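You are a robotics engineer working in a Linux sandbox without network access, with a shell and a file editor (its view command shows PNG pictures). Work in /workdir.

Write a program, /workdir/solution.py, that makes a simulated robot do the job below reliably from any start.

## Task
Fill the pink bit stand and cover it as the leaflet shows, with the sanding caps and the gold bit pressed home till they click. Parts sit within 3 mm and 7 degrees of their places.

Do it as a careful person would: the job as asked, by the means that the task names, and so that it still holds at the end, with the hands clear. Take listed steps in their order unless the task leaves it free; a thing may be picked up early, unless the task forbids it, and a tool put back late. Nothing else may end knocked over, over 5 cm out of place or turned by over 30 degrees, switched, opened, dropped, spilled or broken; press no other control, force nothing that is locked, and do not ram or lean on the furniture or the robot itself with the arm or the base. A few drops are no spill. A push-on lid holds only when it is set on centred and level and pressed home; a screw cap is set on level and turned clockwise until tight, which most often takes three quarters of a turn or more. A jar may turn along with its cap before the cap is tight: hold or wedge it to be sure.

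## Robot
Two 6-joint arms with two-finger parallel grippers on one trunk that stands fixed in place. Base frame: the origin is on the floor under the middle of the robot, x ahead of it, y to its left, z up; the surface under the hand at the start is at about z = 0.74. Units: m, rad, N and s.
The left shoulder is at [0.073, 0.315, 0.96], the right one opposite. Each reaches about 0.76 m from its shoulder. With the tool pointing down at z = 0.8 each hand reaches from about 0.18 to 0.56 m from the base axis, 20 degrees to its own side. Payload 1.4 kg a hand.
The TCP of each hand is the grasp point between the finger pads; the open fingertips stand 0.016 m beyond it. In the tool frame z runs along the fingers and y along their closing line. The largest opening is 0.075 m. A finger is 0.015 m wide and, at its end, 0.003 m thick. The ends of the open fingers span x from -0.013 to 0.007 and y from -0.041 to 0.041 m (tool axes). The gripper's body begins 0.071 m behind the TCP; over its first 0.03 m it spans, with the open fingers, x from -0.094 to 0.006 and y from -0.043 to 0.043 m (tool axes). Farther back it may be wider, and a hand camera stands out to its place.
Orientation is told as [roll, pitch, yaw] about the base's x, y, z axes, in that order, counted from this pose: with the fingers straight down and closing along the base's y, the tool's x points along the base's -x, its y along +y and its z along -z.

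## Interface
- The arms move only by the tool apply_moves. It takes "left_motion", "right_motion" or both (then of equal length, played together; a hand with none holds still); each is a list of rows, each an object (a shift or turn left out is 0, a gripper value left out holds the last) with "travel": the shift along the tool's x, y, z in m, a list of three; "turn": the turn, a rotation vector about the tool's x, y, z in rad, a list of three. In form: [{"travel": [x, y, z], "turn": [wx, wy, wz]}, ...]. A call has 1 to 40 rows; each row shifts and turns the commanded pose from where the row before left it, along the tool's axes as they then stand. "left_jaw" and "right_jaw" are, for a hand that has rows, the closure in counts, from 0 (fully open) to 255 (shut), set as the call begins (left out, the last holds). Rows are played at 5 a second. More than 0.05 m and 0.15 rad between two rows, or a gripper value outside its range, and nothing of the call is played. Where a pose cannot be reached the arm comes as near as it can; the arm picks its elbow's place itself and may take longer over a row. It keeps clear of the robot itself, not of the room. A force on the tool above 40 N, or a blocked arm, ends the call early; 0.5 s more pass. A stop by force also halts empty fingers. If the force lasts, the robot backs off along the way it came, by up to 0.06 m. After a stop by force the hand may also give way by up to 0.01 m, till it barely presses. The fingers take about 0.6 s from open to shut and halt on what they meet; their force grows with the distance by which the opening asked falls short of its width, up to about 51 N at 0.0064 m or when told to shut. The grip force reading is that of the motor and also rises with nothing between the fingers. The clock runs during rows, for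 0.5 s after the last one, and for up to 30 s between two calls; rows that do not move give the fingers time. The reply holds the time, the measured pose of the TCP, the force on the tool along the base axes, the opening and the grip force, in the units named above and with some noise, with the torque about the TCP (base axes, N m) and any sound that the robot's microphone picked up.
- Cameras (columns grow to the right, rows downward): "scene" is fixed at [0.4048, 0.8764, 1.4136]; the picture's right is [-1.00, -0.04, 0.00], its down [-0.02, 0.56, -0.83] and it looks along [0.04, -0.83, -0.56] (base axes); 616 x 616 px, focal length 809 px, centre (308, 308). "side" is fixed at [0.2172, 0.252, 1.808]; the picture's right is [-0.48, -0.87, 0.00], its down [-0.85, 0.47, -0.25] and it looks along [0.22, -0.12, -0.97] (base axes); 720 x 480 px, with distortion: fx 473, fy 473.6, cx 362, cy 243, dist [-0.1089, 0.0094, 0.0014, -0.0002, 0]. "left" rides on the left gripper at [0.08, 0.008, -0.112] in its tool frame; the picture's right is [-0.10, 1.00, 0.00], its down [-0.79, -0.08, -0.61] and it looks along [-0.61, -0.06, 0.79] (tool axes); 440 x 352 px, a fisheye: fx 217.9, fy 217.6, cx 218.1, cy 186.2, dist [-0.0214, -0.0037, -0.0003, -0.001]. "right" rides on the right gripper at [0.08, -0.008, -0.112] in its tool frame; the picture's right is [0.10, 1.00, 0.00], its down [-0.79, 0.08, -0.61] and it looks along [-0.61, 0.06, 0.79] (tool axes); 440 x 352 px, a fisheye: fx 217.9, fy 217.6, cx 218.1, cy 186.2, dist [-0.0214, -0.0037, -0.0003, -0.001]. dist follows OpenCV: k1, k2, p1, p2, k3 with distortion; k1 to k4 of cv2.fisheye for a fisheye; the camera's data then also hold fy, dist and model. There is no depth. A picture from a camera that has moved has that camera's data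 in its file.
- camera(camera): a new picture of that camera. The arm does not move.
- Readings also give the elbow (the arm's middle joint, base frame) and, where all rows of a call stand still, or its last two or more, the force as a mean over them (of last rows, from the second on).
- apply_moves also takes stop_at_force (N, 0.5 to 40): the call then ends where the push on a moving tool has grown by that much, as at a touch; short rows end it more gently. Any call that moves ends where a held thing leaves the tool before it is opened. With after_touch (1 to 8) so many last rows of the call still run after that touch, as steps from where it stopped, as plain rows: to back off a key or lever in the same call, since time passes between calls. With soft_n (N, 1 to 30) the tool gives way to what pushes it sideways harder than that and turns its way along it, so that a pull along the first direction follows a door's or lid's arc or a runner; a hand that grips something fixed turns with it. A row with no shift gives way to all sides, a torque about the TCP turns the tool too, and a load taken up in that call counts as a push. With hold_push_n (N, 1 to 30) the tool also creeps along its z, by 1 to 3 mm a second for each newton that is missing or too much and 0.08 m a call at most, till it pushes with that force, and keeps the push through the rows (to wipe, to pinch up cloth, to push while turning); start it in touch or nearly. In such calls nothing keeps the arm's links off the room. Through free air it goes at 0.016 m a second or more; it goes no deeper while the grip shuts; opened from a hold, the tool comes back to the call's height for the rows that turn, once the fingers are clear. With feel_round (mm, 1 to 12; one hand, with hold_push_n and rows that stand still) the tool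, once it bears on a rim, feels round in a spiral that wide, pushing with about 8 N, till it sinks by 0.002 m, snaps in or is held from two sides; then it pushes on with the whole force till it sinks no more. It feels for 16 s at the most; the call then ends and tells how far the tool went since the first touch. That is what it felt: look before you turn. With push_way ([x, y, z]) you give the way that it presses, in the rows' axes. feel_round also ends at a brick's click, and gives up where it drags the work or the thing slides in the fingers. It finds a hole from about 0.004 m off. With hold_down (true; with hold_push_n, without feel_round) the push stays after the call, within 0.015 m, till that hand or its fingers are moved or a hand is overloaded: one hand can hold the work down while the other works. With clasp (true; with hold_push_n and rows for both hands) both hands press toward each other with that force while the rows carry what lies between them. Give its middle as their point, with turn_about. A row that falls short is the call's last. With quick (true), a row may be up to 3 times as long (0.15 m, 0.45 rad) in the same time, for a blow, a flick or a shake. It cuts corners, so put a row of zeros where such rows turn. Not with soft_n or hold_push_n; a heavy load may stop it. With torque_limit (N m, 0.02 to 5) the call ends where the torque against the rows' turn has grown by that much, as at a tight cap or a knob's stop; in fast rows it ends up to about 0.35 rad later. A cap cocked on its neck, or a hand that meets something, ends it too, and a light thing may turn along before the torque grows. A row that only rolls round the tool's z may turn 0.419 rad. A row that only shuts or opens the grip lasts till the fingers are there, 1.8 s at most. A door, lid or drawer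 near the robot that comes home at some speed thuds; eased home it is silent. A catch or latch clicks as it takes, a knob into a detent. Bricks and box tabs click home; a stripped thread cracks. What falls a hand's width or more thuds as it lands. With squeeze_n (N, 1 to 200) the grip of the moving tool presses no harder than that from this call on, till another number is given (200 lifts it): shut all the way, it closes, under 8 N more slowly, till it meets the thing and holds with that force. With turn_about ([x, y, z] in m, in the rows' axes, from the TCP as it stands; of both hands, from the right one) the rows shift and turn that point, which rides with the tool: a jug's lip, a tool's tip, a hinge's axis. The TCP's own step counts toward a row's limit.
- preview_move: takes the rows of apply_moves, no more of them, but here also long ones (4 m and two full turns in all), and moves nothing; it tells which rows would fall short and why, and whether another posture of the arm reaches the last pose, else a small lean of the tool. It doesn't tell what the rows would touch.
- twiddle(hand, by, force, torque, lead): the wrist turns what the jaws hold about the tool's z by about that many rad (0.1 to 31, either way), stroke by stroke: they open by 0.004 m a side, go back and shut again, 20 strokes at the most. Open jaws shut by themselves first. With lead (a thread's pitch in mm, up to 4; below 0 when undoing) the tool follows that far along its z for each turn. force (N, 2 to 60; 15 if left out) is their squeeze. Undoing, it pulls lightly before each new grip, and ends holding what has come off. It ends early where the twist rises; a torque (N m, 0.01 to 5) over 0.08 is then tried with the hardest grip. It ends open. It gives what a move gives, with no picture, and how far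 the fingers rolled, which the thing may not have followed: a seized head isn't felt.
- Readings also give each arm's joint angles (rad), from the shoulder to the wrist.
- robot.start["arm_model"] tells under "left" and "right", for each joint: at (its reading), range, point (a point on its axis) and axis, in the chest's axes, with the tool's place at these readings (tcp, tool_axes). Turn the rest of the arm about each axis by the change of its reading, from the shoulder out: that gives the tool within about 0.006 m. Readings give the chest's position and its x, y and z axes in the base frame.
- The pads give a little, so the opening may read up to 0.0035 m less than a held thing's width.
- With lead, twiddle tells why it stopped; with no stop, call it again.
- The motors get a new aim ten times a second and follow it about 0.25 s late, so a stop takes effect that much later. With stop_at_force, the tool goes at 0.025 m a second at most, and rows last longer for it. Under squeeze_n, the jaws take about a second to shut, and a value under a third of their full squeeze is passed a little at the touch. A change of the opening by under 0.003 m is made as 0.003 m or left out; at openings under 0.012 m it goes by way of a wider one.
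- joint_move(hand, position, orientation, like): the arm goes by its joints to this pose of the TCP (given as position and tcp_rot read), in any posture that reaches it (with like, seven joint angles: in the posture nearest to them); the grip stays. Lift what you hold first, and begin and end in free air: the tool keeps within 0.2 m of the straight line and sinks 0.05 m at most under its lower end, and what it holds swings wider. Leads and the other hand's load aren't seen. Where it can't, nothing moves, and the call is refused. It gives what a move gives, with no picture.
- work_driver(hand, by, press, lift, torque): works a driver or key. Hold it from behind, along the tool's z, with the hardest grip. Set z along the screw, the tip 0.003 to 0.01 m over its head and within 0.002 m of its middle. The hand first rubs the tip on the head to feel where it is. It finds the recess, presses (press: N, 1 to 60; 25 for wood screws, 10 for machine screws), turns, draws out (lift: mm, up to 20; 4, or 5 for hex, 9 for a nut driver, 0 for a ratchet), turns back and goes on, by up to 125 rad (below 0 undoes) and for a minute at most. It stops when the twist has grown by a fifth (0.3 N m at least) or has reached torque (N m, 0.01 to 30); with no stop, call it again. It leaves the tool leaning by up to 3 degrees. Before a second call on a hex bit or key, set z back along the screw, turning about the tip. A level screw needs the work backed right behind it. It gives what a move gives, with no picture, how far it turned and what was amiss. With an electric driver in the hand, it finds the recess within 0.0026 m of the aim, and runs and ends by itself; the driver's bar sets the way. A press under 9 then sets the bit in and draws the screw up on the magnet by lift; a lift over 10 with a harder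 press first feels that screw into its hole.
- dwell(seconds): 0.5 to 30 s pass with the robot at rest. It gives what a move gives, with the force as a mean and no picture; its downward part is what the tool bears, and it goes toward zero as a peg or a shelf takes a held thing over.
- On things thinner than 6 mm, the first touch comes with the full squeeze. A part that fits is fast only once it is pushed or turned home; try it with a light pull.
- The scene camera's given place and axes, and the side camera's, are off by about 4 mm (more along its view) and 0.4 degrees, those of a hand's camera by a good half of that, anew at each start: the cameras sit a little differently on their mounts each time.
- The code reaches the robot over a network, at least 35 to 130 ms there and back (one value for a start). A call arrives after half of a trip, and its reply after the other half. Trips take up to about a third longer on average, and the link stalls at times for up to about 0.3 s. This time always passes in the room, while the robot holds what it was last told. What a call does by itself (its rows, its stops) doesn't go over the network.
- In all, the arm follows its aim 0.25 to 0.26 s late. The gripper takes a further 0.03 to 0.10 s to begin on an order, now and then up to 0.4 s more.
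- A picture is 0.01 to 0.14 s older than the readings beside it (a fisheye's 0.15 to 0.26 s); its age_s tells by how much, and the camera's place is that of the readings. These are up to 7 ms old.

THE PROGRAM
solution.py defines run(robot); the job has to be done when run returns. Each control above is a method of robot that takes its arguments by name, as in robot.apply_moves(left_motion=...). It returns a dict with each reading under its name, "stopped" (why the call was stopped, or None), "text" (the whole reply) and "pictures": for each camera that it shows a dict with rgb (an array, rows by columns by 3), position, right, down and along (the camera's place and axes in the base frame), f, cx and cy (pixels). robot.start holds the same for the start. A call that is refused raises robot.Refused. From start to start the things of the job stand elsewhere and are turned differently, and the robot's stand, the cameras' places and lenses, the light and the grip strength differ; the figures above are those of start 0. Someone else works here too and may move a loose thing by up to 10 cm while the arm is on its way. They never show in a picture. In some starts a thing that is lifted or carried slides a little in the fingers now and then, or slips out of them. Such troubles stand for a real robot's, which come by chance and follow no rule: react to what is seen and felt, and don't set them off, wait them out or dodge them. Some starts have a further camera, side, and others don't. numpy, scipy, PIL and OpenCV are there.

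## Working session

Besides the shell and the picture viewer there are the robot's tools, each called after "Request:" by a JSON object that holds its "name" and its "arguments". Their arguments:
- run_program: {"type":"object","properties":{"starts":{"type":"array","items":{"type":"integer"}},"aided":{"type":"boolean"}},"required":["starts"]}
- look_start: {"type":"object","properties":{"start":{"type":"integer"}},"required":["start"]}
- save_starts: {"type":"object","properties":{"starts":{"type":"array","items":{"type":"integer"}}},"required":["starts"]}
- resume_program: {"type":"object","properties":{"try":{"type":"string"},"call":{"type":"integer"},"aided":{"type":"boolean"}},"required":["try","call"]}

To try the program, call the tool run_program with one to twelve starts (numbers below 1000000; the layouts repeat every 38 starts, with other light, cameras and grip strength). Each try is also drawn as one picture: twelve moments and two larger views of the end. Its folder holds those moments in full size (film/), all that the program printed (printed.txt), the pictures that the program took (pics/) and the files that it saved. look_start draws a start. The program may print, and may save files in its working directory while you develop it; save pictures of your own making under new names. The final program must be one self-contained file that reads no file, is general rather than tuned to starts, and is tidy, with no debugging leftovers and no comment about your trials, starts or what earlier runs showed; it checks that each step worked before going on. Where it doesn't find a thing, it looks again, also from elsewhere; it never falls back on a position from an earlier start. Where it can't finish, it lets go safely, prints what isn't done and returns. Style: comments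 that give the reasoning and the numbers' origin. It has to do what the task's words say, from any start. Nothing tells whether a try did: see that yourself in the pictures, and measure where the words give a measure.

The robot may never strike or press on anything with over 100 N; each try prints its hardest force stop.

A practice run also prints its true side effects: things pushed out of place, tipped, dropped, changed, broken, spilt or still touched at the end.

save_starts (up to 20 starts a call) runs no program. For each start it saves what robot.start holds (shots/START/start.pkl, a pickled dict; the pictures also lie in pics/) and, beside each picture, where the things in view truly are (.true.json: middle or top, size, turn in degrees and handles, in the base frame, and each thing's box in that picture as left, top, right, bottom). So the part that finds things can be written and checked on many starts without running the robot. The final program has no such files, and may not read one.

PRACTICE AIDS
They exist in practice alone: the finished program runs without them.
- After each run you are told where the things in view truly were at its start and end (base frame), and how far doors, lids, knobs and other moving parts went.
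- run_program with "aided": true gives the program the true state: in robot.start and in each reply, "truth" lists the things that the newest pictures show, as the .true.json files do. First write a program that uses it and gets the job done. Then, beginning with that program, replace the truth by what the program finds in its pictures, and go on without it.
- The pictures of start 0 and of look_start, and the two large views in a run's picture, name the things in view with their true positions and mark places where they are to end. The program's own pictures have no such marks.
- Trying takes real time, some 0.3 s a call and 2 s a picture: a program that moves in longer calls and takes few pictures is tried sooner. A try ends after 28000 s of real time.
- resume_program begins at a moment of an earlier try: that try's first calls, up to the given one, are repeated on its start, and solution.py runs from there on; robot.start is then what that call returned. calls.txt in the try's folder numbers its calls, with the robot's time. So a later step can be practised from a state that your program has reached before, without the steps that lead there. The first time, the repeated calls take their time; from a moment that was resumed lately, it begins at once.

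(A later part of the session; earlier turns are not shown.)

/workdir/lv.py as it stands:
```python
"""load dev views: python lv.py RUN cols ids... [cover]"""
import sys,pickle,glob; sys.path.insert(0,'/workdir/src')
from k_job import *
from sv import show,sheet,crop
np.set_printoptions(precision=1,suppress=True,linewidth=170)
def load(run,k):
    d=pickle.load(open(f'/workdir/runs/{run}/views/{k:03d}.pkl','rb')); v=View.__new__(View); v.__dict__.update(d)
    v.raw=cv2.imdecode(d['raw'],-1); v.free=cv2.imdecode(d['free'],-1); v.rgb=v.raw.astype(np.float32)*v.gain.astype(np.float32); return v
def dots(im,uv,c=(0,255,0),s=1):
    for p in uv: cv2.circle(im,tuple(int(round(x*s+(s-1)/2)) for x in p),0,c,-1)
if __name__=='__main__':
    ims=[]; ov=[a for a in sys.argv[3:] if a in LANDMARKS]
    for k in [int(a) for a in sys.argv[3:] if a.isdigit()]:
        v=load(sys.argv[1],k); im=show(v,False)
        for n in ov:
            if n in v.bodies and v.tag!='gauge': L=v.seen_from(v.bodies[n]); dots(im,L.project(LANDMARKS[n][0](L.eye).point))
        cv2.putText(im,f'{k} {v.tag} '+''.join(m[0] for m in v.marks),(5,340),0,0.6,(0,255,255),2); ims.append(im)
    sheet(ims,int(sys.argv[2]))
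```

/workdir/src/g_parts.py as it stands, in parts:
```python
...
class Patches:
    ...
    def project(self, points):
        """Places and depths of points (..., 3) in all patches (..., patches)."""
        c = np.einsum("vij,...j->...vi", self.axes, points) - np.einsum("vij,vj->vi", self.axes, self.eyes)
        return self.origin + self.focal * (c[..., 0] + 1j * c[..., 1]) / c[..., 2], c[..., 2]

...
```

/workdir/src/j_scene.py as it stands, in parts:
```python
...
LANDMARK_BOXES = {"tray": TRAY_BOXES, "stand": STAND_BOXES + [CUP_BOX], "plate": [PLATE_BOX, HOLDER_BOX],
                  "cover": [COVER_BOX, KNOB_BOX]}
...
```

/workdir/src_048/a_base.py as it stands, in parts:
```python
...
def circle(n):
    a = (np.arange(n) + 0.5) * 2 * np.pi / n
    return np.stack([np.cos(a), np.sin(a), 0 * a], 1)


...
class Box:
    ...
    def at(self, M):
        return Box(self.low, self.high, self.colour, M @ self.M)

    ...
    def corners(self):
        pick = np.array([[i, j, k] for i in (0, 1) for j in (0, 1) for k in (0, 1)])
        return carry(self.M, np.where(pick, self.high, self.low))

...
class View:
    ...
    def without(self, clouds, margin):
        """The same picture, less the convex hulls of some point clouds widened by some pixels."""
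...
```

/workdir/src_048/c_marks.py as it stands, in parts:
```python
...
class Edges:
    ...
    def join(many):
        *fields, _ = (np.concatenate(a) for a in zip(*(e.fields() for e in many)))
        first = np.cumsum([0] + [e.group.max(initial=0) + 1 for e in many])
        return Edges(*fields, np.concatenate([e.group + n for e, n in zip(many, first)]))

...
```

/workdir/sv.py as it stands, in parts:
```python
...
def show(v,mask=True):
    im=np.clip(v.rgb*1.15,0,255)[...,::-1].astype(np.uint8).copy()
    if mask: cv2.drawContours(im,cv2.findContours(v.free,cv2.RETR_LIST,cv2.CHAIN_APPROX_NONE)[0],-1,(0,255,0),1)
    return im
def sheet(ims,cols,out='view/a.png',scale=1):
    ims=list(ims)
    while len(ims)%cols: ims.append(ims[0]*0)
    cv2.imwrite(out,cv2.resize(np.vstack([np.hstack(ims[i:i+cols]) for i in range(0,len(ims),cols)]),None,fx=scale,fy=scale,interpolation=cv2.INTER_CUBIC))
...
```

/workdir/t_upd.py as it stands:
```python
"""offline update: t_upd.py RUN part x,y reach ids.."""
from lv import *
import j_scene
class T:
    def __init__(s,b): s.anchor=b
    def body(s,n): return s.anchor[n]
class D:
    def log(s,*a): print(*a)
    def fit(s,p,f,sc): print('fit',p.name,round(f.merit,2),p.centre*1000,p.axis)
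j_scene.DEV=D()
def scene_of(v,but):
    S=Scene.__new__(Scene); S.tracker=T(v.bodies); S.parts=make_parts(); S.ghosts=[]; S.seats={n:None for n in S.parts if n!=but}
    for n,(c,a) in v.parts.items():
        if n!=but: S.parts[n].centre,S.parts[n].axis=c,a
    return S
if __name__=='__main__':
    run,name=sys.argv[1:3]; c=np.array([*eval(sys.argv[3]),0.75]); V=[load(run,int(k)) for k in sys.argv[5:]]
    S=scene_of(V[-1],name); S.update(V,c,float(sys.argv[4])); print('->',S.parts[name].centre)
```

```bash
cd /workdir && cat > v1.py <<'E'
from lv import *
import j_scene
run=sys.argv[1]; ims=[]
for k in map(int,sys.argv[2:]):
    v=load(run,k)
    cover=[box.at(v.bodies['cover']).corners() for box in LANDMARK_BOXES['cover']]
    w=v.without(cover,5)
    im=show(v,False).copy()
    im[(w.free==0)]=(im[(w.free==0)]*0.6+np.array([0,60,0])).astype(np.uint8)
    for p in [(0.455,-0.2,0.765),(0.553,0.035,0.746)]:
        uv=v.project(np.array([p]))[0]; cv2.circle(im,tuple(int(x) for x in uv),8,(0,255,255),1)
    cv2.putText(im,f'{k} {v.tag} '+''.join(m[0] for m in v.marks),(5,340),0,0.6,(0,255,255),2); ims.append(im)
sheet(ims,3)
E
OMP_NUM_THREADS=1 python v1.py 048_start1150 243 244 245 246 247 248 && OMP_NUM_THREADS=1 python t_upd.py 048_start1150 purple 0.45,-0.2 0.15 243 244 245 246
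```

```text
fit purple 0.37 [ 437.3 -177.1  771.6] [-0.5  0.7  0.5]
-> [ 0.4 -0.2  0.8]
```

View /workdir/view/a.png

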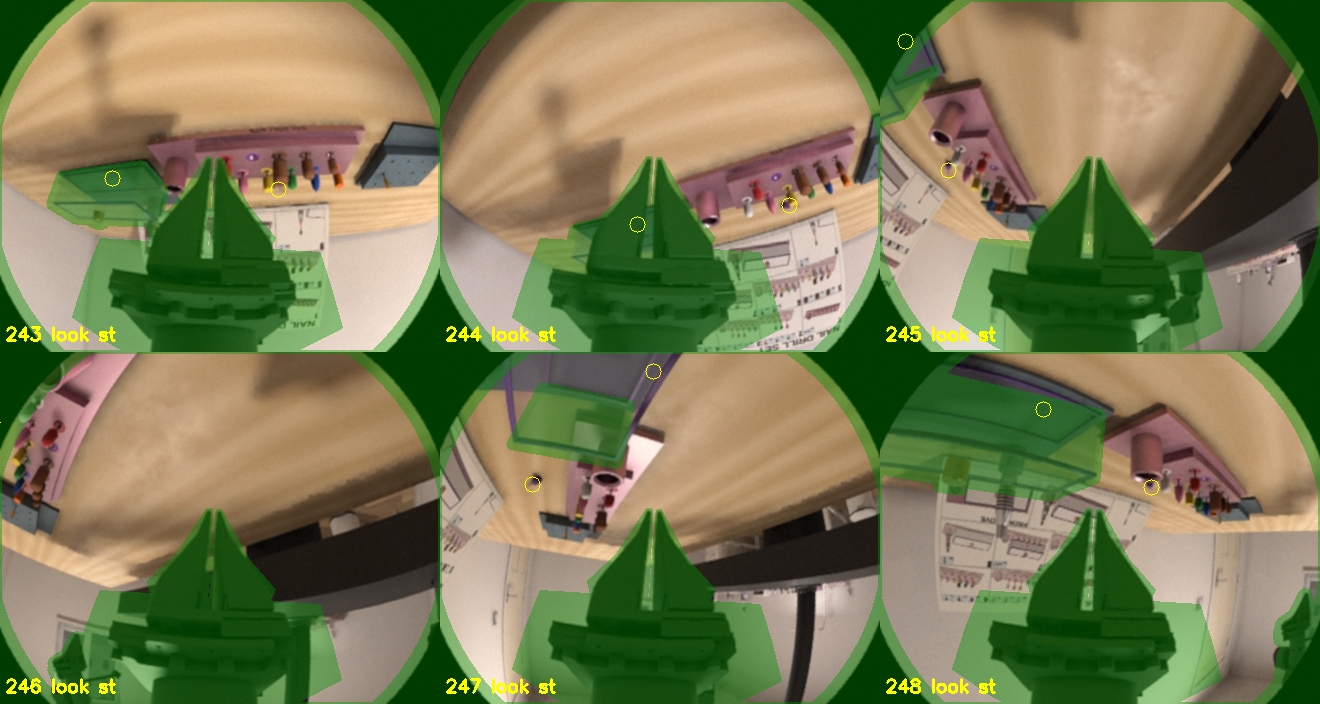

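```bash
cd /workdir && cat src/e_room.py; sed -n 1,110p src/c_marks.py
```

```text
from d_track import *


# ---------------------------------------------------------------- keeping clear

def tool_axes(azimuth, tilt, roll=0.0):
    """Tool orientations: pointing down, then swung by tilt toward the azimuth with the camera's side
    low (a negative tilt leans back, with the fingers' flare low), then rolled out of that plane."""
    azimuth, tilt, roll = np.broadcast_arrays(azimuth, tilt, roll)
    return spin(2, azimuth) @ spin(0, roll) @ spin(1, -tilt) @ frame(DOWN_POSE)


def placed(turns, points, origin=(0, 0, 0)):
    """Poses with these orientations whose point origin (tool frame) lies at the points."""
    M = np.array(turns)
    M[..., :3, 3] = points - M[..., :3, :3] @ np.asarray(origin, float)
    return M


def inverse_all(poses):
    M = np.zeros_like(poses)
    M[..., :3, :3], M[..., 3, 3] = np.swapaxes(poses[..., :3, :3], -1, -2), 1
    M[..., :3, 3] = -(poses[..., None, :3, 3] @ poses[..., :3, :3])[..., 0, :]
    return M


def carry_all(poses, points):
    return points @ np.swapaxes(poses[..., :3, :3], -1, -2) + poses[..., None, :3, 3]


def moved_balls(M, balls):
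    return np.c_[carry(M, balls[:, :3]), balls[:, 3]]


def bearing(hand, point):
    """Azimuth of a point from a hand's shoulder."""
    d = point - SHOULDER[hand]
    return np.arctan2(d[1], d[0])


def box_balls(box, step=6 * MM):
    """Points along a box's upper edges, which a flat side of the hand may meet between its own points."""
    (x0, y0, _), (x1, y1, z) = box.low, box.high
    p = [(x, y, z) for x in np.arange(x0, x1, step) for y in (y0, y1)]
    p += [(x, y, z) for y in np.arange(y0, y1, step) for x in (x0, x1)]
    return np.c_[carry(box.M, p), np.zeros(len(p))]


class Room:
    """Obstacles above the table: boxes, and balls as rows of x, y, z and radius."""

    def __init__(self, boxes=(), balls=()):
        self.boxes = list(boxes)
        self.balls = np.concatenate([np.zeros((0, 4)), *balls])

    def near(self, point, reach):
        return Room([box for box in self.boxes if box.distance(point) < reach],
                    [self.balls[norm(self.balls[:, :3] - point) < reach]])

    def distance(self, points):
        d = np.full(points.shape[:-1], 1.0)
        for box in self.boxes:
            d = np.minimum(d, box.distance(points))
        if len(self.balls):
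            d = np.minimum(d, (norm(points[..., None, :] - self.balls[:, :3]) - self.balls[:, 3]).min(-1))
        return d

    def clearance(self, poses, opening, enough=0.03):
        """Least distance of a hand in each pose from the obstacles, counted up to enough."""
        least, opening = np.full(len(poses), enough), np.broadcast_to(opening, len(poses))
        if self.boxes:
            points = carry_all(poses, hand_points(opening))
            tops = [box.corners()[:, 2].max() + enough for box in self.boxes]
            pose, k = np.nonzero(points[..., 2] < max(tops))
            points = points[pose, k]
            for box, top in zip(self.boxes, tops):
                low = points[:, 2] < top
                np.minimum.at(least, pose[low], box.distance(points[low]))
        # Most balls are plainly beyond the fingertips or beside the fingers.
        p = self.balls[:, :3] @ poses[:, :3, :3] - poses[:, None, :3, 3] @ poses[:, :3, :3]
        reach, back = enough + self.balls[:, 3], TIP - p[..., 2]
        pose, k = np.nonzero((back > -reach) & (np.abs(p[..., 1]) < opening[:, None] / 2 + 0.6 * back + 2 * reach))
        np.minimum.at(least, pose, hand_distance(p[pose, k], opening[pose]) - self.balls[k, 3])
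        return least


def height_of_hand(poses, opening):
    """Height of a hand's lowest point over the table."""
    up = poses[:, 2, :3]
    return (up @ SHUT_HAND.T + (up * np.reshape(opening, (-1, 1))) @ HAND_SPREAD.T).min(1) + poses[:, 2, 3] - TABLE


def arm_balls(arm, q):
    """Balls that enclose an arm from its elbow to the fingertips, for many postures."""
    frames = arm.chain(q, arm.true_links)
    elbow, wrist, yaw = (frames[i][..., :3, 3] for i in (2, 3, 4))
    links = np.stack([elbow + t * (wrist - elbow) for t in (0, 0.25, 0.5, 0.75, 1)] + [yaw], -2)
    centres = np.concatenate([links, carry_all(frames[-1], HAND_BALLS[:, :3])], -2)
    radii = np.r_[[0.055] * 6, HAND_BALLS[:, 3]]
    return np.concatenate([centres, np.broadcast_to(radii[:, None], centres.shape[:-1] + (1,))], -1)


def ball_gap(a, b):
    return (norm(a[..., :, None, :3] - b[..., None, :, :3]) - a[..., :, None, 3] - b[..., None, :, 3]).min((-1, -2))
from b_arm import *


# ---------------------------------------------------------------- the landmarks
# Sizes are measured from pictures, in frames under the middle of each block, plate or cover.

STAND_TOP = 20 * MM
STAND_BOXES = [Box((-0.1035, -0.0423, 0), (0.152, 0.0423, 0.0077), "stand"),
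               Box((-0.094, -0.0335, 0), (0.094, 0.0335, 0.019), "stand")]       # under its chamfer
STAND_FACE = Box((-0.0929, -0.0324, 0), (0.0929, 0.0324, STAND_TOP))
CUP = np.array([0.125, 0, 0.050])            # middle of the cup's rim
CUP_BOX = Box((0.110, -0.015, 0), (0.140, 0.015, 0.050), "stand")
STAND_COLOUR = np.array([120.0, 88.0, 96.0])
# The leaflet's plan: for each bit its hole (mm), and the radius and colour of the ring round it.
RINGS = {"orange": (-75, 16, 7.6, (180, 96, 58)), "blue": (-45, 16, 7.6, (61, 74, 139)),
         "green": (-15, 16, 7.6, (70, 112, 73)), "yellow": (15, 16, 7.6, (180, 153, 73)),
         "pink": (45, 16, 7.6, (183, 113, 141)), "white": (75, 16, 7.6, (189, 178, 181)),
         "small mandrel": (-60, -16, 6.1, (102, 67, 57)), "medium mandrel": (-30, -16, 7.3, (102, 67, 57)),
         "large mandrel": (0, -16, 8.7, (102, 67, 57)), "purple": (30, -16, 7.6, (86, 53, 107)),
         "red": (60, -16, 7.6, (137, 50, 54))}
HOLES = {name: np.array([x * MM, y * MM, STAND_TOP]) for name, (x, y, _, _) in RINGS.items()}

TRAY_TOP = 20 * MM
TRAY_BOXES = [Box((-0.0858, -0.0668, 0), (0.0662, 0.0668, 0.0055), "tray"),
              Box((-0.049, -0.0666, 0), (0.049, 0.0666, 0.0206), "tray")]
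TRAY_COLOUR = np.array([68.0, 77.0, 84.0])
TRAY_HOLES = grid(np.arange(-1, 2) * 0.032, np.arange(-1.5, 2) * 0.032, TRAY_TOP).reshape(-1, 3)
HOLE_DEPTH = 14 * MM                       # in both

PLATE_BOX = Box((-0.075, -0.105, 0), (0.075, 0.105, 0.006), "tray")
HOLDER = np.array([0.050, 0.061, 0.006])     # where the handpiece's foot stands on the plate
HOLDER_BOX = Box(HOLDER - (0.015, 0.015, 0), HOLDER + (0.015, 0.015, 0.032), "tray")

COVER_BOX = Box((-0.097, -0.036, 0), (0.097, 0.036, 0.059))
KNOB_BOX = Box((-0.009, -0.009, 0.059), (0.009, 0.009, 0.075))
COVER_RIM = np.array([0.0952, 0.0344, 0.058])      # a corner of the purple upper frame's centre line
PURPLE = unit([-0.1, -0.65, 0.75])         # colour weights that see it against wood, plate and stand
LIGHT = unit(np.ones(3))                   # colour weights that see brightness


def tint(colour, against):
    """Weights that see a colour but give zero for another one in any light or shade."""
    b = unit(against)
    return unit(colour - (colour @ b) * b)


class Edges:
    """Points on the edges of a thing: place, tangent, outward direction, the colour weights under
    which the picture gets darker on the way out, and the number of the edge that each is on."""

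    def __init__(self, point, tangent, outward, weight, group=0):
        self.point = np.reshape(point, (-1, 3))
        self.tangent, self.outward, self.weight = (
            np.broadcast_to(a, self.point.shape) for a in (tangent, outward, weight))
        self.group = np.broadcast_to(group, len(self.point))

    def fields(self):
        return self.point, self.tangent, self.outward, self.weight, self.group

    def only(self, keep):
        return Edges(*(a[keep] for a in self.fields()))

    @staticmethod
    def join(many):
        *fields, _ = (np.concatenate(a) for a in zip(*(e.fields() for e in many)))
        first = np.cumsum([0] + [e.group.max(initial=0) + 1 for e in many])
        return Edges(*fields, np.concatenate([e.group + n for e, n in zip(many, first)]))

    def in_picture(self, view):
        """Pixel positions and outward unit normals."""
        uv = view.project(self.point)
        t = unit(view.project(self.point + MM * self.tangent) - uv)
        n = np.stack([t[:, 1], -t[:, 0]], 1)
        out = view.project(self.point + MM * self.outward) - uv
        return uv, n * np.where(np.sum(n * out, 1) < 0, -1, 1)[:, None]


def ring_edges(centre, radius, weight, n=14):
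    c = circle(n)
    return Edges(centre + radius * c, cross(UP, c), c, weight)


def sides(box, eye, step):
    """For each of a box's four sides: whether it faces the eye, points along its top, its direction
    and its normal."""
    for a, b in ((0, 1), (1, 0)):
        for side, bound in ((-1, box.low), (1, box.high)):
            p = np.tile(box.high, (int((box.high[b] - box.low[b]) / step), 1))
            p[:, a], p[:, b] = bound[a], np.linspace(box.low[b] + 3 * MM, box.high[b] - 3 * MM, len(p))
            yield (eye[a] - bound[a]) * side > 0, p, np.eye(3)[b], side * np.eye(3)[a]


def outline(boxes, eye, weight, step=5 * MM):
    """Edges along which boxes (in their common frame, as is the eye) stand out against the table."""
    edges = Edges.join([Edges(p * (1, 1, not facing), along, out, weight)
                        for box in boxes for facing, p, along, out in sides(box, eye, step)])
    beside = edges.point + 1.5 * MM * edges.outward
    return edges.only(np.all([box.entry(eye, beside) == np.inf for box in boxes], 0))


def stand_edges(eye):
    """The polished sides mirror the table, so only top edges serve. The weights are those that found
    them most often in some hundred pictures."""
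    found = [ring_edges(HOLES[name], r * MM, tint(np.array(c, float), STAND_COLOUR))
             for name, (_, _, r, c) in RINGS.items()]
    found += [Edges(p, along, out, unit([-1, -1, 4] if facing else [0, -1, 1]))
              for facing, p, along, out in sides(STAND_BOXES[0], eye, 6 * MM)]
    found += [Edges(p, along, out, unit([0, 1, 1]))
              for facing, p, along, out in sides(STAND_FACE, eye, 8 * MM) if facing]
    edges = Edges.join(found)
```

```bash
cd /workdir && cat src/k_job.py | sed -n 1,330p
```

```text
from j_scene import *


# ---------------------------------------------------------------- the job

SIZES = ("small", "medium", "large")
STEPS = [("orange", "blue", "green"), ("yellow", "pink", "white"), tuple(size + " mandrel" for size in SIZES),
         tuple(size + " cap" for size in SIZES), ("purple", "red"), ("cover",), ("handpiece",), ("gold",)]
ATTEMPTS = 9                       # for each thing; laying it out to take it anew uses one up
PIN_RISK = 0.75                    # beyond this the tray is better not held down at all
COVER_SEAT = UP * STAND_BOXES[0].high[2]
CUP_FLOOR = np.array([*CUP[:2], STAND_BOXES[0].high[2]])
COLLET = CUP_FLOOR + UP * make_parts()["handpiece"].length


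class Socket:
    """A place in the stand's frame for a part's foot. The foot meets it at the mouth, is surely in from
    one depth on, is let go at another and comes to rest at a third. play scales the search for it."""

    def __init__(self, mouth, sure, let_go, rest, play=MM):
        self.mouth, self.sure, self.let_go, self.play = mouth, sure, let_go, play
        self.seat = frame(None, mouth - UP * rest)


class Job:
    def __init__(self, robot):
        self.rig = Rig(robot)
        self.scene = Scene(self.rig)
        self.tracker, self.parts = self.rig.tracker, self.scene.parts
        self.done, self.doubts = set(), []
        self.tried = {name: [] for step in STEPS for name in step}      # grasps, so that the next differs
        self.bias = dict.fromkeys(HANDS, np.array([-0.5 * MM, 0]))       # where holes have turned out to be
        self.collet = COLLET               # the handpiece's top, in the stand's frame
        self.part = self.grip = None       # what is held, and how
        self.pinning = self.unloaded = None        # the hand that holds the tray down, and its command before
        self.cover_seat = None             # the one of its two like places that the held cover is to take

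    def stand(self):
        return self.tracker.body("stand")

    def socket(self, part):
        """The holes have a cone from 1 mm over the block's top to 1 mm under it. A cap comes to rest on
        its mandrel's collar, and the mandrel tapers for its top 4 mm. The collet holds on to a shank that
        is some 4 mm in, so drawing that back would lift the handpiece; on its rim none seems 2 mm deep."""
        if part.name in HOLES:
            return Socket(HOLES[part.name] + UP * MM, 6.5 * MM, 11 * MM, HOLE_DEPTH + MM)
        if part.is_cap:
            mandrel = self.parts[part.name.replace("cap", "mandrel")]
            shaft = mandrel.length - mandrel.profile[0, 0]
            top = HOLES[mandrel.name] + UP * (mandrel.length - HOLE_DEPTH)
            return Socket(top, 6 * MM, min(shaft - 2.5 * MM, 12 * MM), shaft, 1.3 * MM)
        if part.name == "handpiece":
            depth = CUP[2] - CUP_FLOOR[2]
            return Socket(CUP, 30 * MM, depth - MM, depth, 1.6 * MM)
        return Socket(self.collet, 2.5 * MM, 11 * MM, HOLE_DEPTH, 1.8 * MM)

    def goal(self, part):
        """The part's frame when it is let go, and the loose things to keep clear of then."""
        socket = self.socket(part)
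        below = self.parts.get(part.name.replace("cap", "mandrel"))
        return self.stand() @ frame(None, socket.mouth - UP * socket.let_go), self.scene.loose(part, below)

    def onward(self, part):
        goal, loose = self.goal(part)
        return {hand: goal_risks(self.rig.arms[hand], part, goal, self.scene.fixed(), loose) for hand in HANDS}

    # ------------------------------------------------------------ taking and laying down

    def in_tray(self, part):
        """Whether a bit's foot is in the tray's block."""
        foot = carry(inverse(self.tracker.body("tray")), part.point(0))
        return bool(part.is_bit and part.axis[2] > 0.6 and TRAY_BOXES[1].distance(foot) < 0.5 * MM)

    def wedged(self, part):
        """Whether a bit sticks in the tray's block beside the holes, or has withstood a plain pull."""
        neck = carry(inverse(self.tracker.body("tray")), part.point(HOLE_DEPTH))
        return self.in_tray(part) and bool(norm((TRAY_HOLES - neck)[:, :2]).min() > 2 * MM or self.tried[part.name])

    def kin(self, part):
        """The parts that are still to be placed and differ from this one only by their size."""
        return [p for p in self.parts.values() if p.colour == part.colour and p.name not in self.scene.seats]

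    def plan(self, part, onward=None, ignored=()):
        """At a wedged bit the nearer hand pulls, as one at full stretch is too soft, and the other holds
        the tray down if there is room for it."""
        arms, fixed, loose = self.rig.arms, self.scene.fixed(), self.scene.loose(*ignored)
        near, far = sorted(HANDS, key=lambda hand: norm(part.centre - SHOULDER[hand]))
        wedged = self.wedged(part)

        def grasp(hand, loose):
            later = onward and onward[hand]
            return best_grasp(arms[hand], hand, part, later, fixed, loose, self.tried[part.name], wedged)

        plan = grasp(near, loose)
        if not wedged:
            in_reach = norm(part.centre - SHOULDER[far]) < 0.8
            return min(plan, grasp(far, loose) if in_reach else Plan(), key=lambda plan: plan.risk)
        pin = best_pin(arms[far], far, self.tracker.body("tray"), part, fixed, loose)
        if pin.risk < PIN_RISK:
            holder = arm_balls(arms[far], arms[far].angles(pin.pose)) + (0, 0, 0, 4 * MM)
            beside = grasp(near, Room([], [loose.balls, holder]))
            if pin.risk + beside.risk - plan.risk < PIN_RISK:
                beside.pin, plan = pin, beside
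        plan.wedged = True
        return plan

    def choose(self, part):
        """The least risky next move: take the part to its goal, lay it out, or lay out one that is in
        its way. Returns the part to take, the grasp, and whether it is for the goal."""
        direct = self.plan(part, self.onward(part))
        options = [(direct.risk, part, direct, True)]
        if direct.risk > 0.17 and part.name != "handpiece":
            aside = self.plan(part)
            options.append((aside.risk + 0.1, part, aside, False))
        for other in self.parts.values():
            if (min(o[0] for o in options) > 0.3 and other is not part and other.centre is not None
                    and other.name not in self.scene.seats and norm(other.centre - part.centre) < 0.05):
                first = self.plan(other)
                options.append((first.risk + self.plan(part, None, [other]).risk + 0.1, other, first, False))
        DEV.log("options", [(round(o[0], 2), o[1].name, o[3]) for o in options])  #DEV
        risk, *choice = min(options, key=lambda option: option[0])
        if risk > 1:
            raise Setback("no way to take the " + part.name)
        return choice

    def hold(self, part, grip):
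        self.part, self.grip = part, grip
        self.scene.loads[grip.hand] = part.balls(grip.held)

    def drop(self):
        """The hand no longer has its load; it will be looked for from under the fingers on."""
        hand = self.grip.hand
        if self.part and self.part.centre is None:
            self.part.lose(np.r_[self.rig.pose(hand)[:2, 3], TABLE + 0.01])
        self.scene.loads[hand], self.part, self.grip = NO_LOAD, None, None

    def descend(self, hand, origin, goal):
        """Come down on a place from over it; the last stretch is short, so that it is straight. Returns
        by how much the place is missed."""
        for height, tries in ((0.012, 3), (0, 2)):
            self.rig.bring(hand, origin, goal + UP * height)
            miss = self.rig.settle(hand, origin, goal + UP * height, tries=tries)
        return norm(miss)

    def pin_tray(self, pin):
        rig, scene, tray = self.rig, self.scene, self.tracker.body("tray")
        scene.stow(OTHER[pin.hand])
        rig.travel(pin.hand, shifted(pin.pose, UP * 0.04), scene.room(), jaw=0)
        scene.look(pin.hand)
        if not alike(tray, self.tracker.body("tray")):
            raise Setback("the tray is no longer where it was")
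        self.descend(pin.hand, THUMB, carry(pin.pose, THUMB))
        self.pinning, self.unloaded = pin.hand, rig.aim[pin.hand]
        self.press(pin.hand, THUMB, 16, rig.clicks, step=5 * MM)

    def unpin(self):
        """The hand that holds the tray leaves last, as it lies under the other."""
        hand, self.pinning = self.pinning, None
        if hand:
            self.scene.stow(OTHER[hand])
            self.rig.ease(hand, self.unloaded)
            self.rig.rise(hand, 0.04)

    def draw_out(self, hand):
        """A wedged shank withstands a jerk, in which the head only slides in the fingers, but it yields to
        a steady pull of 10 N by some 0.1 mm a second. The hand's camera tells how far the tray comes along;
        the first 2 mm of that are the arm's flexing. A tray that is not held down lifts at about 3 N.
        The head may creep in the fingers all the same, so the bit counts as free only when the hand has
        drawn the lengths of both head and hole, and the tray is seen to stay behind."""
        rig, tray = self.rig, self.tracker.body("tray")
        start, spot, lift = carry(rig.pose(hand), PINCH), None, 0
        pace = max(2.5 / len(self.tried[self.part.name]), 0.9) * MM        # each new try is more patient
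        for _ in range(220):
            seen = self.scene.sight_tray(hand, tray)
            if seen is not None:
                tray, spot = seen, carry(inverse(seen), start) if spot is None else spot
                lift = (carry(tray, spot) - start)[2]
            drawn = (carry(rig.pose(hand), PINCH) - start)[2] - lift
            DEV.draw(self, lift, drawn, tray)  #DEV
            if seen is not None and drawn > 40 * MM:
                return
            if seen is None and (drawn > 60 * MM or not self.pinning):
                raise Setback("the tray is out of sight")
            allowed = min((7 if self.pinning else 3.5) * MM - lift, (rig.push(hand) + 13) * 0.5 * MM)
            if allowed < 1.5 * MM and drawn > HOLE_DEPTH + 10 * MM:        # the head has crept too far
                break
            rig.move(hand, UP * np.clip(allowed, -2 * MM, pace), hold=38)
            self.still_held()
        raise Setback("the pull does not free the " + self.part.name)

    def lift_out(self, hand, step):
        """Even a bit that stands straight in its hole may jam in it and take the tray along. The camera
        tells the tray's height to 2 mm."""
        tray = self.tracker.body("tray")
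        spot = carry(inverse(tray), carry(self.rig.pose(hand), PINCH))
        self.rig.move(hand, step, 0.01)
        seen = self.scene.sight_tray(hand, tray)
        DEV.log("   tray lift", None if seen is None else (carry(seen, spot) - carry(tray, spot)) / MM)  #DEV
        if seen is None or (carry(seen, spot) - carry(tray, spot))[2] > 7 * MM:
            raise Setback("the tray comes along")

    def take(self, part, plan):
        rig, scene, hand, height = self.rig, self.scene, plan.hand, way_down(part)[-1]
        DEV.plan("take", part, plan)  #DEV
        self.tried[part.name].append(plan.pose)
        scene.stow(OTHER[hand])
        if plan.pin: DEV.log("pin", plan.pin.risk, (carry(plan.pin.pose, THUMB) - part.centre) / MM, plan.pin.pose[:3, 2])  #DEV
        if plan.pin:
            self.pin_tray(plan.pin)
        rig.travel(hand, shifted(plan.pose, UP * height), scene.room(), jaw=plan.opening)
        shift = scene.recheck(part, hand)
        miss = self.descend(hand, PINCH, carry(plan.pose, PINCH) + shift)
        DEV.log("miss", (carry(plan.pose, PINCH) + shift - carry(rig.pose(hand), PINCH)) / MM, "push", rig.push(hand))  #DEV
        DEV.snap(hand, "down", scene)  #DEV
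        self.tracker.loosen("tray", TOUCHED * (6 if plan.wedged else 1))
        if miss > 4 * MM:                      # in free air it is under 2.5 mm
            raise Setback("the fingers do not get round the " + part.name)
        width = rig.grasp(hand, GENTLE if part.is_cap else FIRM)
        DEV.log("width", width / MM, "planned", round(plan.width / MM, 1))  #DEV
        # It may be another size than it was taken for, or have turned in the fingers. The pads give by 2 mm.
        sizes = np.ravel([(plan.width, 2 * p.radius, 2 * p.collar, p.length) for p in self.kin(part)])
        fitting = np.abs(width - sizes + 0.2 * MM).min() < 2 * MM or part.is_bit and width < plan.width
        if rig.empty(hand) or not fitting:
            scene.ghosts.append(part.centre)
            rig.jaws(hand, max(plan.opening, width + LET_GO))
            raise Setback("the fingers did not close on the " + part.name)
        in_tray = self.in_tray(part)
        step = 0.6 * height * (part.axis if part.is_bit and part.axis[2] > 0.8 else UP)      # out of its hole
        part.lose(part.centre)
        self.hold(part, plan)
        if not in_tray:
            rig.move(hand, step, 0.01)
        elif not (attempt(self.draw_out, hand) if plan.wedged else attempt(self.lift_out, hand, step)):
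            self.let_go()
            raise Setback("the " + part.name + " has to be taken anew")
        rig.rise(hand, 0.55 * height)
        self.unpin()
        self.still_held()

    def still_held(self):
        if self.rig.empty(self.grip.hand):
            raise Setback("it slipped out of the fingers")

    def lay_out(self):
        """Put the held part on the bare end of the table, pointing the way that suits its goal."""
        rig, scene, part, grip = self.rig, self.scene, self.part, self.grip
        later = {hand: risks[SLANTS.searchsorted(54 * DEG)] for hand, risks in self.onward(part).items()}
        marks = np.array([self.tracker.body(name)[:3, 3] for name in ("tray", "stand")])
        plan, lying = best_lay(rig.arms, grip, part, later, scene.fixed(), scene.loose(), marks)
        DEV.plan("lay", part, plan)  #DEV
        if lying is None:
            raise Setback("nowhere to lay the " + part.name)
        scene.stow(OTHER[grip.hand])
        rig.travel(grip.hand, shifted(plan.pose, UP * 0.035), scene.room(), scene.loads[grip.hand])
        scene.look(grip.hand)
        self.descend(grip.hand, PINCH, carry(plan.pose, PINCH))
        rig.jaws(grip.hand, max(plan.opening, rig.opening(grip.hand) + LET_GO))
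        rig.rise(grip.hand, 0.045)
        rig.shut(grip.hand, FIRM)
        if not rig.empty(grip.hand):
            raise Setback("the " + part.name + " has stayed between the fingers")
        part.put(lying)
        self.tried[part.name].clear()
        self.drop()

    def measure(self):
        """Show the held part to the other hand. It may turn out to be another size than it was taken for."""
        rig, scene, grip, hand = self.rig, self.scene, self.grip, self.grip.hand
        scene.stow(OTHER[hand])
        width = rig.opening(hand) + MM
        kin = [p for p in self.kin(self.part) if p.radius - 0.6 * MM < width / 2 < max(p.radius, p.collar) + MM]
        for showing, looking in gauge_poses(rig.arms, hand, Room(scene.boxes(), [scene.balls()])):
            rig.travel(hand, showing, scene.room(), scene.loads[hand])
            rig.travel(OTHER[hand], looking, scene.room(), jaw=0.004)
            picture = rig.picture(OTHER[hand])
            scene.stow(OTHER[hand])
            self.still_held()
            view = side_view(picture, rig.pose(hand), width)
            if not view: DEV.save(picture, "nofingers", width=width, hand=hand)  #DEV
            fits = [(*gauge(view, part, grip.held), part) for part in kin or [self.part] if view]
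            share, held, part = max(fits, key=lambda f: f[0] + 0.05 * (f[2] is self.part), default=(0, None, None))
            DEV.gauge(view, fits, grip, width)  #DEV
            if share > 0.5:
                break
        if share <= 0.5:
            raise Setback("how the " + self.part.name + " is held is not to be seen")
        if part is not self.part:
            self.part.centre, self.part.axis = part.centre, part.axis
            part.lose(None)
        grip.held, grip.width, part.gauged = held, width, True
        self.hold(part, grip)

    # ------------------------------------------------------------ putting in

    def sink(self, hand, origin, level, depths):
        """Lower a point of the tool to depths under a level, stage by stage, until it is stopped: it then
        lags behind the command, by about a millimetre for 2.5 N. Returns the depth reached and the lag."""
        rig = self.rig
        free, asked = rig.push(hand), level - carry(rig.pose(hand), origin)[2]
        for depth in depths:
            rig.move(hand, -UP * (depth - asked), 0.004)
            asked, reached = depth, level - carry(rig.pose(hand), origin)[2]
            if asked - reached > (1.3 * MM if rig.push(hand) > free + 4.5 else 4 * MM):
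                break
        return reached, asked - reached

    def watch_goal(self):
        """A picture of the holding hand; returns whether it tells where the goal is. The handpiece
        leans anew whenever it is touched, so its collet is sighted itself."""
        view = self.scene.look(self.grip.hand, self.scene.marks)
        if self.part.name != "gold":
            return bool(view.marks)
        found = find_collet([view], carry(self.stand(), self.collet), 6 * MM)
        if found is not None:
            self.collet = carry(inverse(self.stand()), found)
        return found is not None

    def thread(self, pokes=12):
        """Feel for a hole with the held part's foot. Each poke that is stopped speaks against the ground
        it touched, and the next goes where the hole is then likeliest. Returns whether it went in.
        The gold bit may also pass beside the handpiece, so it is pressed on until it meets the hole's floor."""
        rig, hand, foot = self.rig, self.grip.hand, self.grip.held[:3, 3]
        gold, play, clicks = self.part.name == "gold", self.socket(self.part).play, rig.clicks
        ahead = unit((rig.pose(hand)[:3, 2] - rig.pose(hand)[:3, 0]) * (1, 1, 0))
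        axes = np.array([ahead, cross(UP, ahead)])
        steps = np.arange(-5, 5.1, 0.25)
        spots = grid(steps, steps, 0)[..., :2]
        chance = np.exp(-np.sum((spots / (1.1, 0.9)) ** 2, -1) / 2) + 0.04 * np.exp(-np.sum(spots ** 2, -1) / 12)
        spots = self.bias[hand] + spots * play
        for poke in range(pokes):
```

```bash
cd /workdir && cat src/k_job.py | sed -n 330,640p
```

```text
        for poke in range(pokes):
            if poke % 3 == 0 or gold:
                self.watch_goal()
            socket = self.socket(self.part)
            mouth = carry(self.stand(), socket.mouth)
            spot = spots.reshape(-1, 2)[ndimage.gaussian_filter(chance, 2).argmax()]
            rig.bring(hand, foot, mouth + spot @ axes + UP * 3.5 * MM)
            rig.settle(hand, foot, mouth + spot @ axes + UP * 2.5 * MM, 0.5 * play, 3)
            start, unloaded = axes @ (carry(rig.pose(hand), foot) - mouth), rig.aim[hand]
            stages = np.linspace(3 * MM, socket.let_go, int(socket.let_go / (2.8 * MM)) + 1)
            depth, lag = self.sink(hand, foot, mouth[2], stages)
            self.tracker.loosen("stand", TOUCHED / 2)
            end = axes @ (carry(rig.pose(hand), foot) - mouth)
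            DEV.log("poke", spot / MM, start / MM, end / MM, "depth", round(depth / MM, 1), "lag", round(lag / MM, 1), "push", rig.push(hand), DEV.truth(self.part, self, carry(rig.pose(hand), foot)))  #DEV
            self.still_held()
            sunk = depth > socket.sure
            if sunk and (not gold or self.press(hand, foot, 30, clicks, HOLE_DEPTH + 3 * MM - depth)):
                self.bias[hand] = self.bias[hand] + 0.3 * (end - self.bias[hand]) * (MM / play) ** 2
                return True
            for touched in (start, end):       # what passes the handpiece's top is 7 mm from its middle
                reach = 4 * MM if sunk else 0.65 * play
                chance *= 1 - 0.7 * np.exp(-np.sum(((spots - touched) / reach) ** 2, -1) / 2)
            rig.ease(hand, shifted(unloaded, UP * 4.5 * MM))
        return False

    def press(self, hand, origin, most, clicks, way=12 * MM, step=2.2 * MM):
        """Push straight down until more than so many clicks have been heard or the force is reached. The
        soft arm would slide outward under the load, so each step also takes back the drift. Returns
        whether the tool met anything within that way; it may seem to sink by 0.6 mm more for each newton."""
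        rig = self.rig
        spot = carry(rig.pose(hand), origin)
        for _ in range(45):
            moved = carry(rig.pose(hand), origin) - spot
            if rig.clicks > clicks or rig.push(hand) > most or norm(moved[:2]) > 6 * MM:
                break
            if -moved[2] > way + 0.6 * MM * max(rig.push(hand), 0):
                return False
            rig.move(hand, -0.9 * moved * (1, 1, 0) - UP * step)
            DEV.log("  press", (carry(rig.pose(hand), origin) - spot) / MM, rig.push(hand), rig.clicks - clicks)  #DEV
        return True

    def thumb(self, hand, top, most, clicks):
        """Press on a point with the shut fingertips, as upright as the arm can hold them there."""
        rig, scene = self.rig, self.scene
        azimuth, tilt = (a.ravel() for a in np.meshgrid(bearing(hand, top) + np.arange(-90, 91, 15) * DEG, SLANTS))
        poses = placed(tool_axes(azimuth, tilt), top, THUMB)
        under = Room([], [scene.balls()[norm((scene.balls()[:, :3] - top)[:, :2]) > 6 * MM]])
        risks = pose_risks(rig.arms[hand], poses, 0, scene.fixed(), under, (0, 0.02)) + 0.15 * tilt ** 2
        rig.travel(hand, shifted(poses[risks.argmin()], UP * 0.02), scene.room(), jaw=0)
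        before = self.stand()
        scene.look(hand, scene.marks)
        top = carry(self.stand() @ inverse(before), top)
        rig.bring(hand, THUMB, top + UP * 4 * MM)
        rig.settle(hand, THUMB, top + UP * 2.5 * MM)
        unloaded = rig.aim[hand]
        self.press(hand, THUMB, most, clicks)
        rig.ease(hand, unloaded)
        rig.rise(hand, 0.03)

    def over_goal(self):
        """Carry the held part to just over its goal. The stand is looked at first from where nothing in
        it can be hit, as it may have been moved."""
        rig, scene, part, grip, hand = self.rig, self.scene, self.part, self.grip, self.grip.hand
        for _ in range(3):
            stand, (goal, loose) = self.stand(), self.goal(part)
            poses, risks = goal_plan(rig.arms[hand], goal, grip.held, grip.width, scene.fixed(), loose, way_down(part))
            DEV.log("goal risk", risks.min().round(2), "slant", round(slant_of(grip.held) / DEG))  #DEV
            if risks.min() > 0.4:
                raise Setback("the " + part.name + " cannot be put in as it is held")
            over = shifted(poses[risks.argmin()], UP * (self.socket(part).let_go + 0.04))
            rig.travel(hand, over, scene.room(), scene.loads[hand])
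            self.still_held()
            if not self.watch_goal():
                scene.find_landmark("stand", OTHER[hand])
                scene.stow(OTHER[hand])
            if alike(stand, self.stand()):
                return rig.bring(hand, grip.held[:3, 3], carry(self.stand(), self.socket(part).mouth) + UP * 0.012)
        raise Setback("the stand does not stay put")

    def put_in(self):
        """Take the held part to its place and let it go there. If it does not go in, it may have moved
        in the fingers, so it is measured again. The handpiece mirrors the room and cannot be measured."""
        rig, hand = self.rig, self.grip.hand
        for _ in range(2):
            if self.part.name != "handpiece":
                self.measure()
            part, grip = self.part, self.grip
            self.over_goal()
            if self.thread():
                rig.jaws(hand, grip.width + LET_GO)
                part.put(self.stand() @ self.socket(part).seat)
                self.drop()
                rig.rise(hand, way_down(part)[-1])
                return part
            DEV.log("again")  #DEV
            rig.rise(hand, way_down(part)[-1] + 0.015)
        raise Setback("the " + self.part.name + " did not go in")

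    def confirm(self, part, hand, clicks):
        """See that a part sits in its place, and press it home if it has to click or is stuck high."""
        scene, seat = self.scene, self.socket(part).seat
        if part.name == "handpiece":
            scene.seats[part.name] = seat
            return self.find_top(hand)
        within = 4 * MM
        if part.name == "gold":                    # it leans to and fro with the handpiece
            seat, within = frame(None, (*CUP[:2], seat[2, 3])), 11 * MM
        must_click = part.is_cap or part.name == "gold"
        for most in (22, 34, 34, 0):
            scans = (scene.scan(part.centre, count, CLOSE, scene.marks, hand, 45 * DEG) for count in (2, 4))
            errors = (scene.seat_error(part, seat, views, within) for views in scans)
            error = next((error for error in errors if error is not None), None)
            if error is None:
                raise Setback("the " + part.name + " is not in its place")
            home = self.rig.clicks > clicks if must_click else error[2] < 2.5 * MM
            if home or not most:
                break
            top = carry(self.stand() @ seat, UP * part.length) + error * (1 if part.name == "gold" else (0.5, 0.5, 1))
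            self.thumb(hand, top, most if must_click else 8, clicks)
        scene.seats[part.name] = seat
        if not home:
            self.doubts.append("the " + part.name + " is in its place, but not surely home")

    def find_top(self, hand):
        """The handpiece has some play in its cup, so its collet has to be looked for."""
        top = self.scene.locate_collet("stand", COLLET, hand)
        self.collet = carry(inverse(self.stand()), top)

    def install(self, part):
        """One attempt to get a part into its place."""
        if part.name == "handpiece":
            top = self.scene.locate_collet("plate", HOLDER + UP * part.length)
            part.put(frame(None, top - UP * part.length))
        else:
            self.scene.locate(part)
        part, plan, for_goal = self.choose(part)
        if part.name == "gold" and for_goal:
            self.find_top(plan.hand)
        self.take(part, plan)
        if not for_goal:
            return self.lay_out()
        clicks = self.rig.clicks
        part = self.put_in()
        self.confirm(part, plan.hand, clicks)
        self.done.add(part.name)

    # ------------------------------------------------------------ the cover

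    def take_cover(self):
        """Take it by the knob, in a way that also suits one of its two like turns on the stand."""
        rig, scene = self.rig, self.scene
        scene.find_landmark("cover")
        scene.scan(carry(self.tracker.body("cover"), UP * 0.04), 2, (0.2, 0.23), list(LANDMARKS))
        cover, lifts = self.tracker.body("cover"), (0, 0.01, 0.03, 0.12)
        DEV.cover("found", self)  #DEV
        azimuth, tilt, height = (a.ravel() for a in np.meshgrid(SPINS, SLANTS, np.arange(66, 73, 1.5) * MM))
        held = inverse_all(placed(tool_axes(azimuth, tilt), height[:, None] * UP, (0.001, 0, 0.01)))
        own = Room([COVER_BOX]).clearance(inverse_all(held), 0.04)
        keep = (own > 1.5 * MM) & (own < 3.2 * MM)
        held, poses, fixed = held[keep], cover @ inverse_all(held[keep]), scene.fixed("cover")
        options = []
        for hand in HANDS:
            first = pose_risks(rig.arms[hand], poses, 0.04, fixed, scene.loose(), lifts) + 0.1 * tilt[keep] ** 2
            for turn in (0, np.pi):
                seat = frame(rot(UP * turn), COVER_SEAT)
                goals = self.stand() @ seat @ inverse_all(held)
                risks = first + pose_risks(rig.arms[hand], goals, 0.03, fixed, scene.loose(), (0, 0.08))
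                risks += 0.02 * norm(rig.arms[hand].angles(goals, 1) - rig.arms[hand].angles(poses, 1))
                i = risks.argmin()
                options.append((Plan(risks[i], hand, poses[i], 0.04, held[i], 0.018), seat))
        plan, seat = min(options, key=lambda option: option[0].risk)
        DEV.log("cover plan", plan.hand, round(plan.risk, 2), plan.pose[:3, 2].round(2).tolist(), "y in cover", plan.held[1, :3].round(2).tolist())  #DEV
        if plan.risk > 1:
            raise Setback("no way to take the cover")
        scene.stow(OTHER[plan.hand])
        rig.travel(plan.hand, shifted(plan.pose, UP * 0.04), scene.room(), jaw=plan.opening)
        view = scene.look(plan.hand, list(LANDMARKS))
        if "cover" not in view.marks or gap(cover, self.tracker.body("cover"))[0] > 0.01:
            raise Setback("the cover is no longer where it was")
        DEV.cover("hover", self)  #DEV
        self.descend(plan.hand, PINCH, carry(self.tracker.body("cover") @ inverse(plan.held), PINCH))
        if abs(rig.grasp(plan.hand, FIRM) - 0.017) > 3 * MM:
            rig.jaws(plan.hand, plan.opening)
            raise Setback("the fingers did not close on the cover's knob")
        self.grip = plan
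        rims = np.concatenate([box_balls(Box(COVER_BOX.low, (*COVER_BOX.high[:2], z)), 0.012) for z in (0, 0.059)])
        scene.loads[plan.hand] = moved_balls(plan.held, rims)
        self.cover_seat = seat
        rig.move(plan.hand, UP * 0.02, 0.008)

    def watch_cover(self, both):
        """Measure how the cover is held and where it is, in the same pictures as the stand."""
        grip, hand = self.grip, self.grip.hand
        self.still_held()
        self.tracker.place("cover", self.rig.pose(hand) @ grip.held, IN_HAND)
        views = [self.scene.look(hand, ("stand", "cover"))]
        if both:
            middle = carry(self.tracker.body("cover"), UP * 0.02)
            views += self.scene.scan(middle, 1, (0.2, 0.23, 0.26), ("stand", "cover"), OTHER[hand], 45 * DEG)
        DEV.cover("watch " + str([v.marks for v in views]), self)  #DEV
        grip.held = inverse(self.rig.pose(hand)) @ self.tracker.body("cover")

    def cover_error(self, seat):
        """How far the cover's lower corners are from their places, at the most: (sideways, up)."""
        corners = COVER_BOX.corners()[::2]
        off = carry(self.tracker.body("cover"), corners) - carry(self.stand() @ seat, corners)
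        return norm(off[:, :2]).max(), off[:, 2].max()

    def put_cover(self):
        rig, scene = self.rig, self.scene
        if not self.grip:
            self.take_cover()
        grip, hand, seat, drop = self.grip, self.grip.hand, self.cover_seat, STAND_TOP - COVER_SEAT[2]

        def over(height, aside=0):
            return self.stand() @ frame(None, (0, aside, height)) @ seat @ inverse(grip.held)

        rig.rise(hand, max(TABLE + 0.19 - rig.pose(hand)[2, 3], 0.01))
        self.watch_cover(False)
        rig.travel(hand, over(0.08), scene.room("cover"), scene.loads[hand])
        self.watch_cover(False)
        rig.align(hand, over(0.06), grip.held[:3, 3])
        self.watch_cover(False)
        # Pictures tell least well how it is rolled about its length, so further tries go to the sides.
        for aside in np.array([0, 0, 1.3, -1.3, 2.4, -2.4]) * MM:
            rig.align(hand, over(drop + 5 * MM, aside), grip.held[:3, 3])
            self.watch_cover(True)
            rig.align(hand, over(drop + 2.5 * MM, aside), grip.held[:3, 3])
            depth, lag = self.sink(hand, grip.held[:3, 3], TABLE + STAND_TOP, np.array([3, 6, 9, 13]) * MM)
            self.watch_cover(True)
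            DEV.log("cover depth", depth / MM, lag / MM, np.array(self.cover_error(seat)) / MM)  #DEV
            if self.cover_error(seat)[1] < 8 * MM:         # it is round the block, and can only fall home
                break
            rig.move(hand, UP * (depth + lag + 6 * MM))
        rig.jaws(hand, grip.opening)
        self.drop()
        rig.rise(hand, 0.04)
        if not any(self.cover_sits(seat, hand) for _ in range(2)):
            raise Setback("the cover does not sit")
        scene.marks += ("cover",)
        self.done.add("cover")

    def cover_sits(self, seat, hand):
        self.tracker.place("cover", self.tracker.body("cover"), IN_HAND)
        views = self.scene.scan(carry(self.stand(), UP * 0.03), 3, (0.2, 0.23), ("stand", "cover"), hand)
        DEV.cover("end " + str([v.marks for v in views]) + str(np.array(self.cover_error(seat)) / MM), self)  #DEV
        return max(self.cover_error(seat)) < 3.5 * MM and any("cover" in view.marks for view in views)

    # ------------------------------------------------------------ the whole

    def get_clear(self):
        """After a setback: raise the hands, and lay down a part that is still held."""
        rig = self.rig
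        if self.grip and rig.empty(self.grip.hand):
            self.drop()
        for hand in HANDS:
            if rig.pose(hand)[2, 3] < TABLE + 0.1 and hand != self.pinning:
                rig.rise(hand, 0.04)
        self.unpin()
        if self.part:
            self.lay_out()

    def let_go(self):
        """The last resort: lower what is held until it rests on something, and open."""
        if self.grip:
            hand, level = self.grip.hand, self.rig.pose(self.grip.hand)[2, 3]
            if not self.rig.empty(hand):
                depths = np.arange(4 * MM, max(level - TABLE - TIP, 8 * MM), 4 * MM)
                attempt(self.sink, hand, np.zeros(3), level, depths)
            self.rig.jaws(hand, max(self.grip.opening, self.rig.opening(hand) + LET_GO))
            self.drop()
            self.rig.rise(hand, 0.06)

    def ready(self, name):
        """A cap needs its mandrel, and the gold bit the handpiece."""
        needs = "handpiece" if name == "gold" else name.replace("cap", "mandrel")
        return name not in self.done and (needs == name or needs in self.done)

    def hardship(self, name):
        """Upright parts go first, and those not yet found last: taking one away may bare another."""
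        part = self.parts.get(name)
        return 1 if part is None or part.centre is None else 0.5 * (part.axis[2] < 0.8)

    def work(self):
        if not persist(self.scene.survey):
            return
        for step in STEPS:
            spent = dict.fromkeys(step, 0)
            while todo := [name for name in step if self.ready(name) and spent[name] < ATTEMPTS]:
                name = min(todo, key=lambda name: spent[name] // 2 + self.hardship(name))
                spent[name] += 1
                DEV.log("=====", name, spent[name], "t", self.rig.reply["time_s"])  #DEV
                worked = attempt(self.put_cover) if name == "cover" else attempt(self.install, self.parts[name])
                if not worked and not persist(self.get_clear):
                    persist(self.let_go)
            persist(self.let_go)


def run(robot):
    job = Job(robot)
    DEV.job = job  #DEV
    job.work()
    for hand in HANDS:
        persist(job.scene.stow, hand)
    missing = [name for step in STEPS for name in step if name not in job.done]
    print("Not done: " + ", ".join(missing + job.doubts) if missing or job.doubts else "All is in its place.")
```

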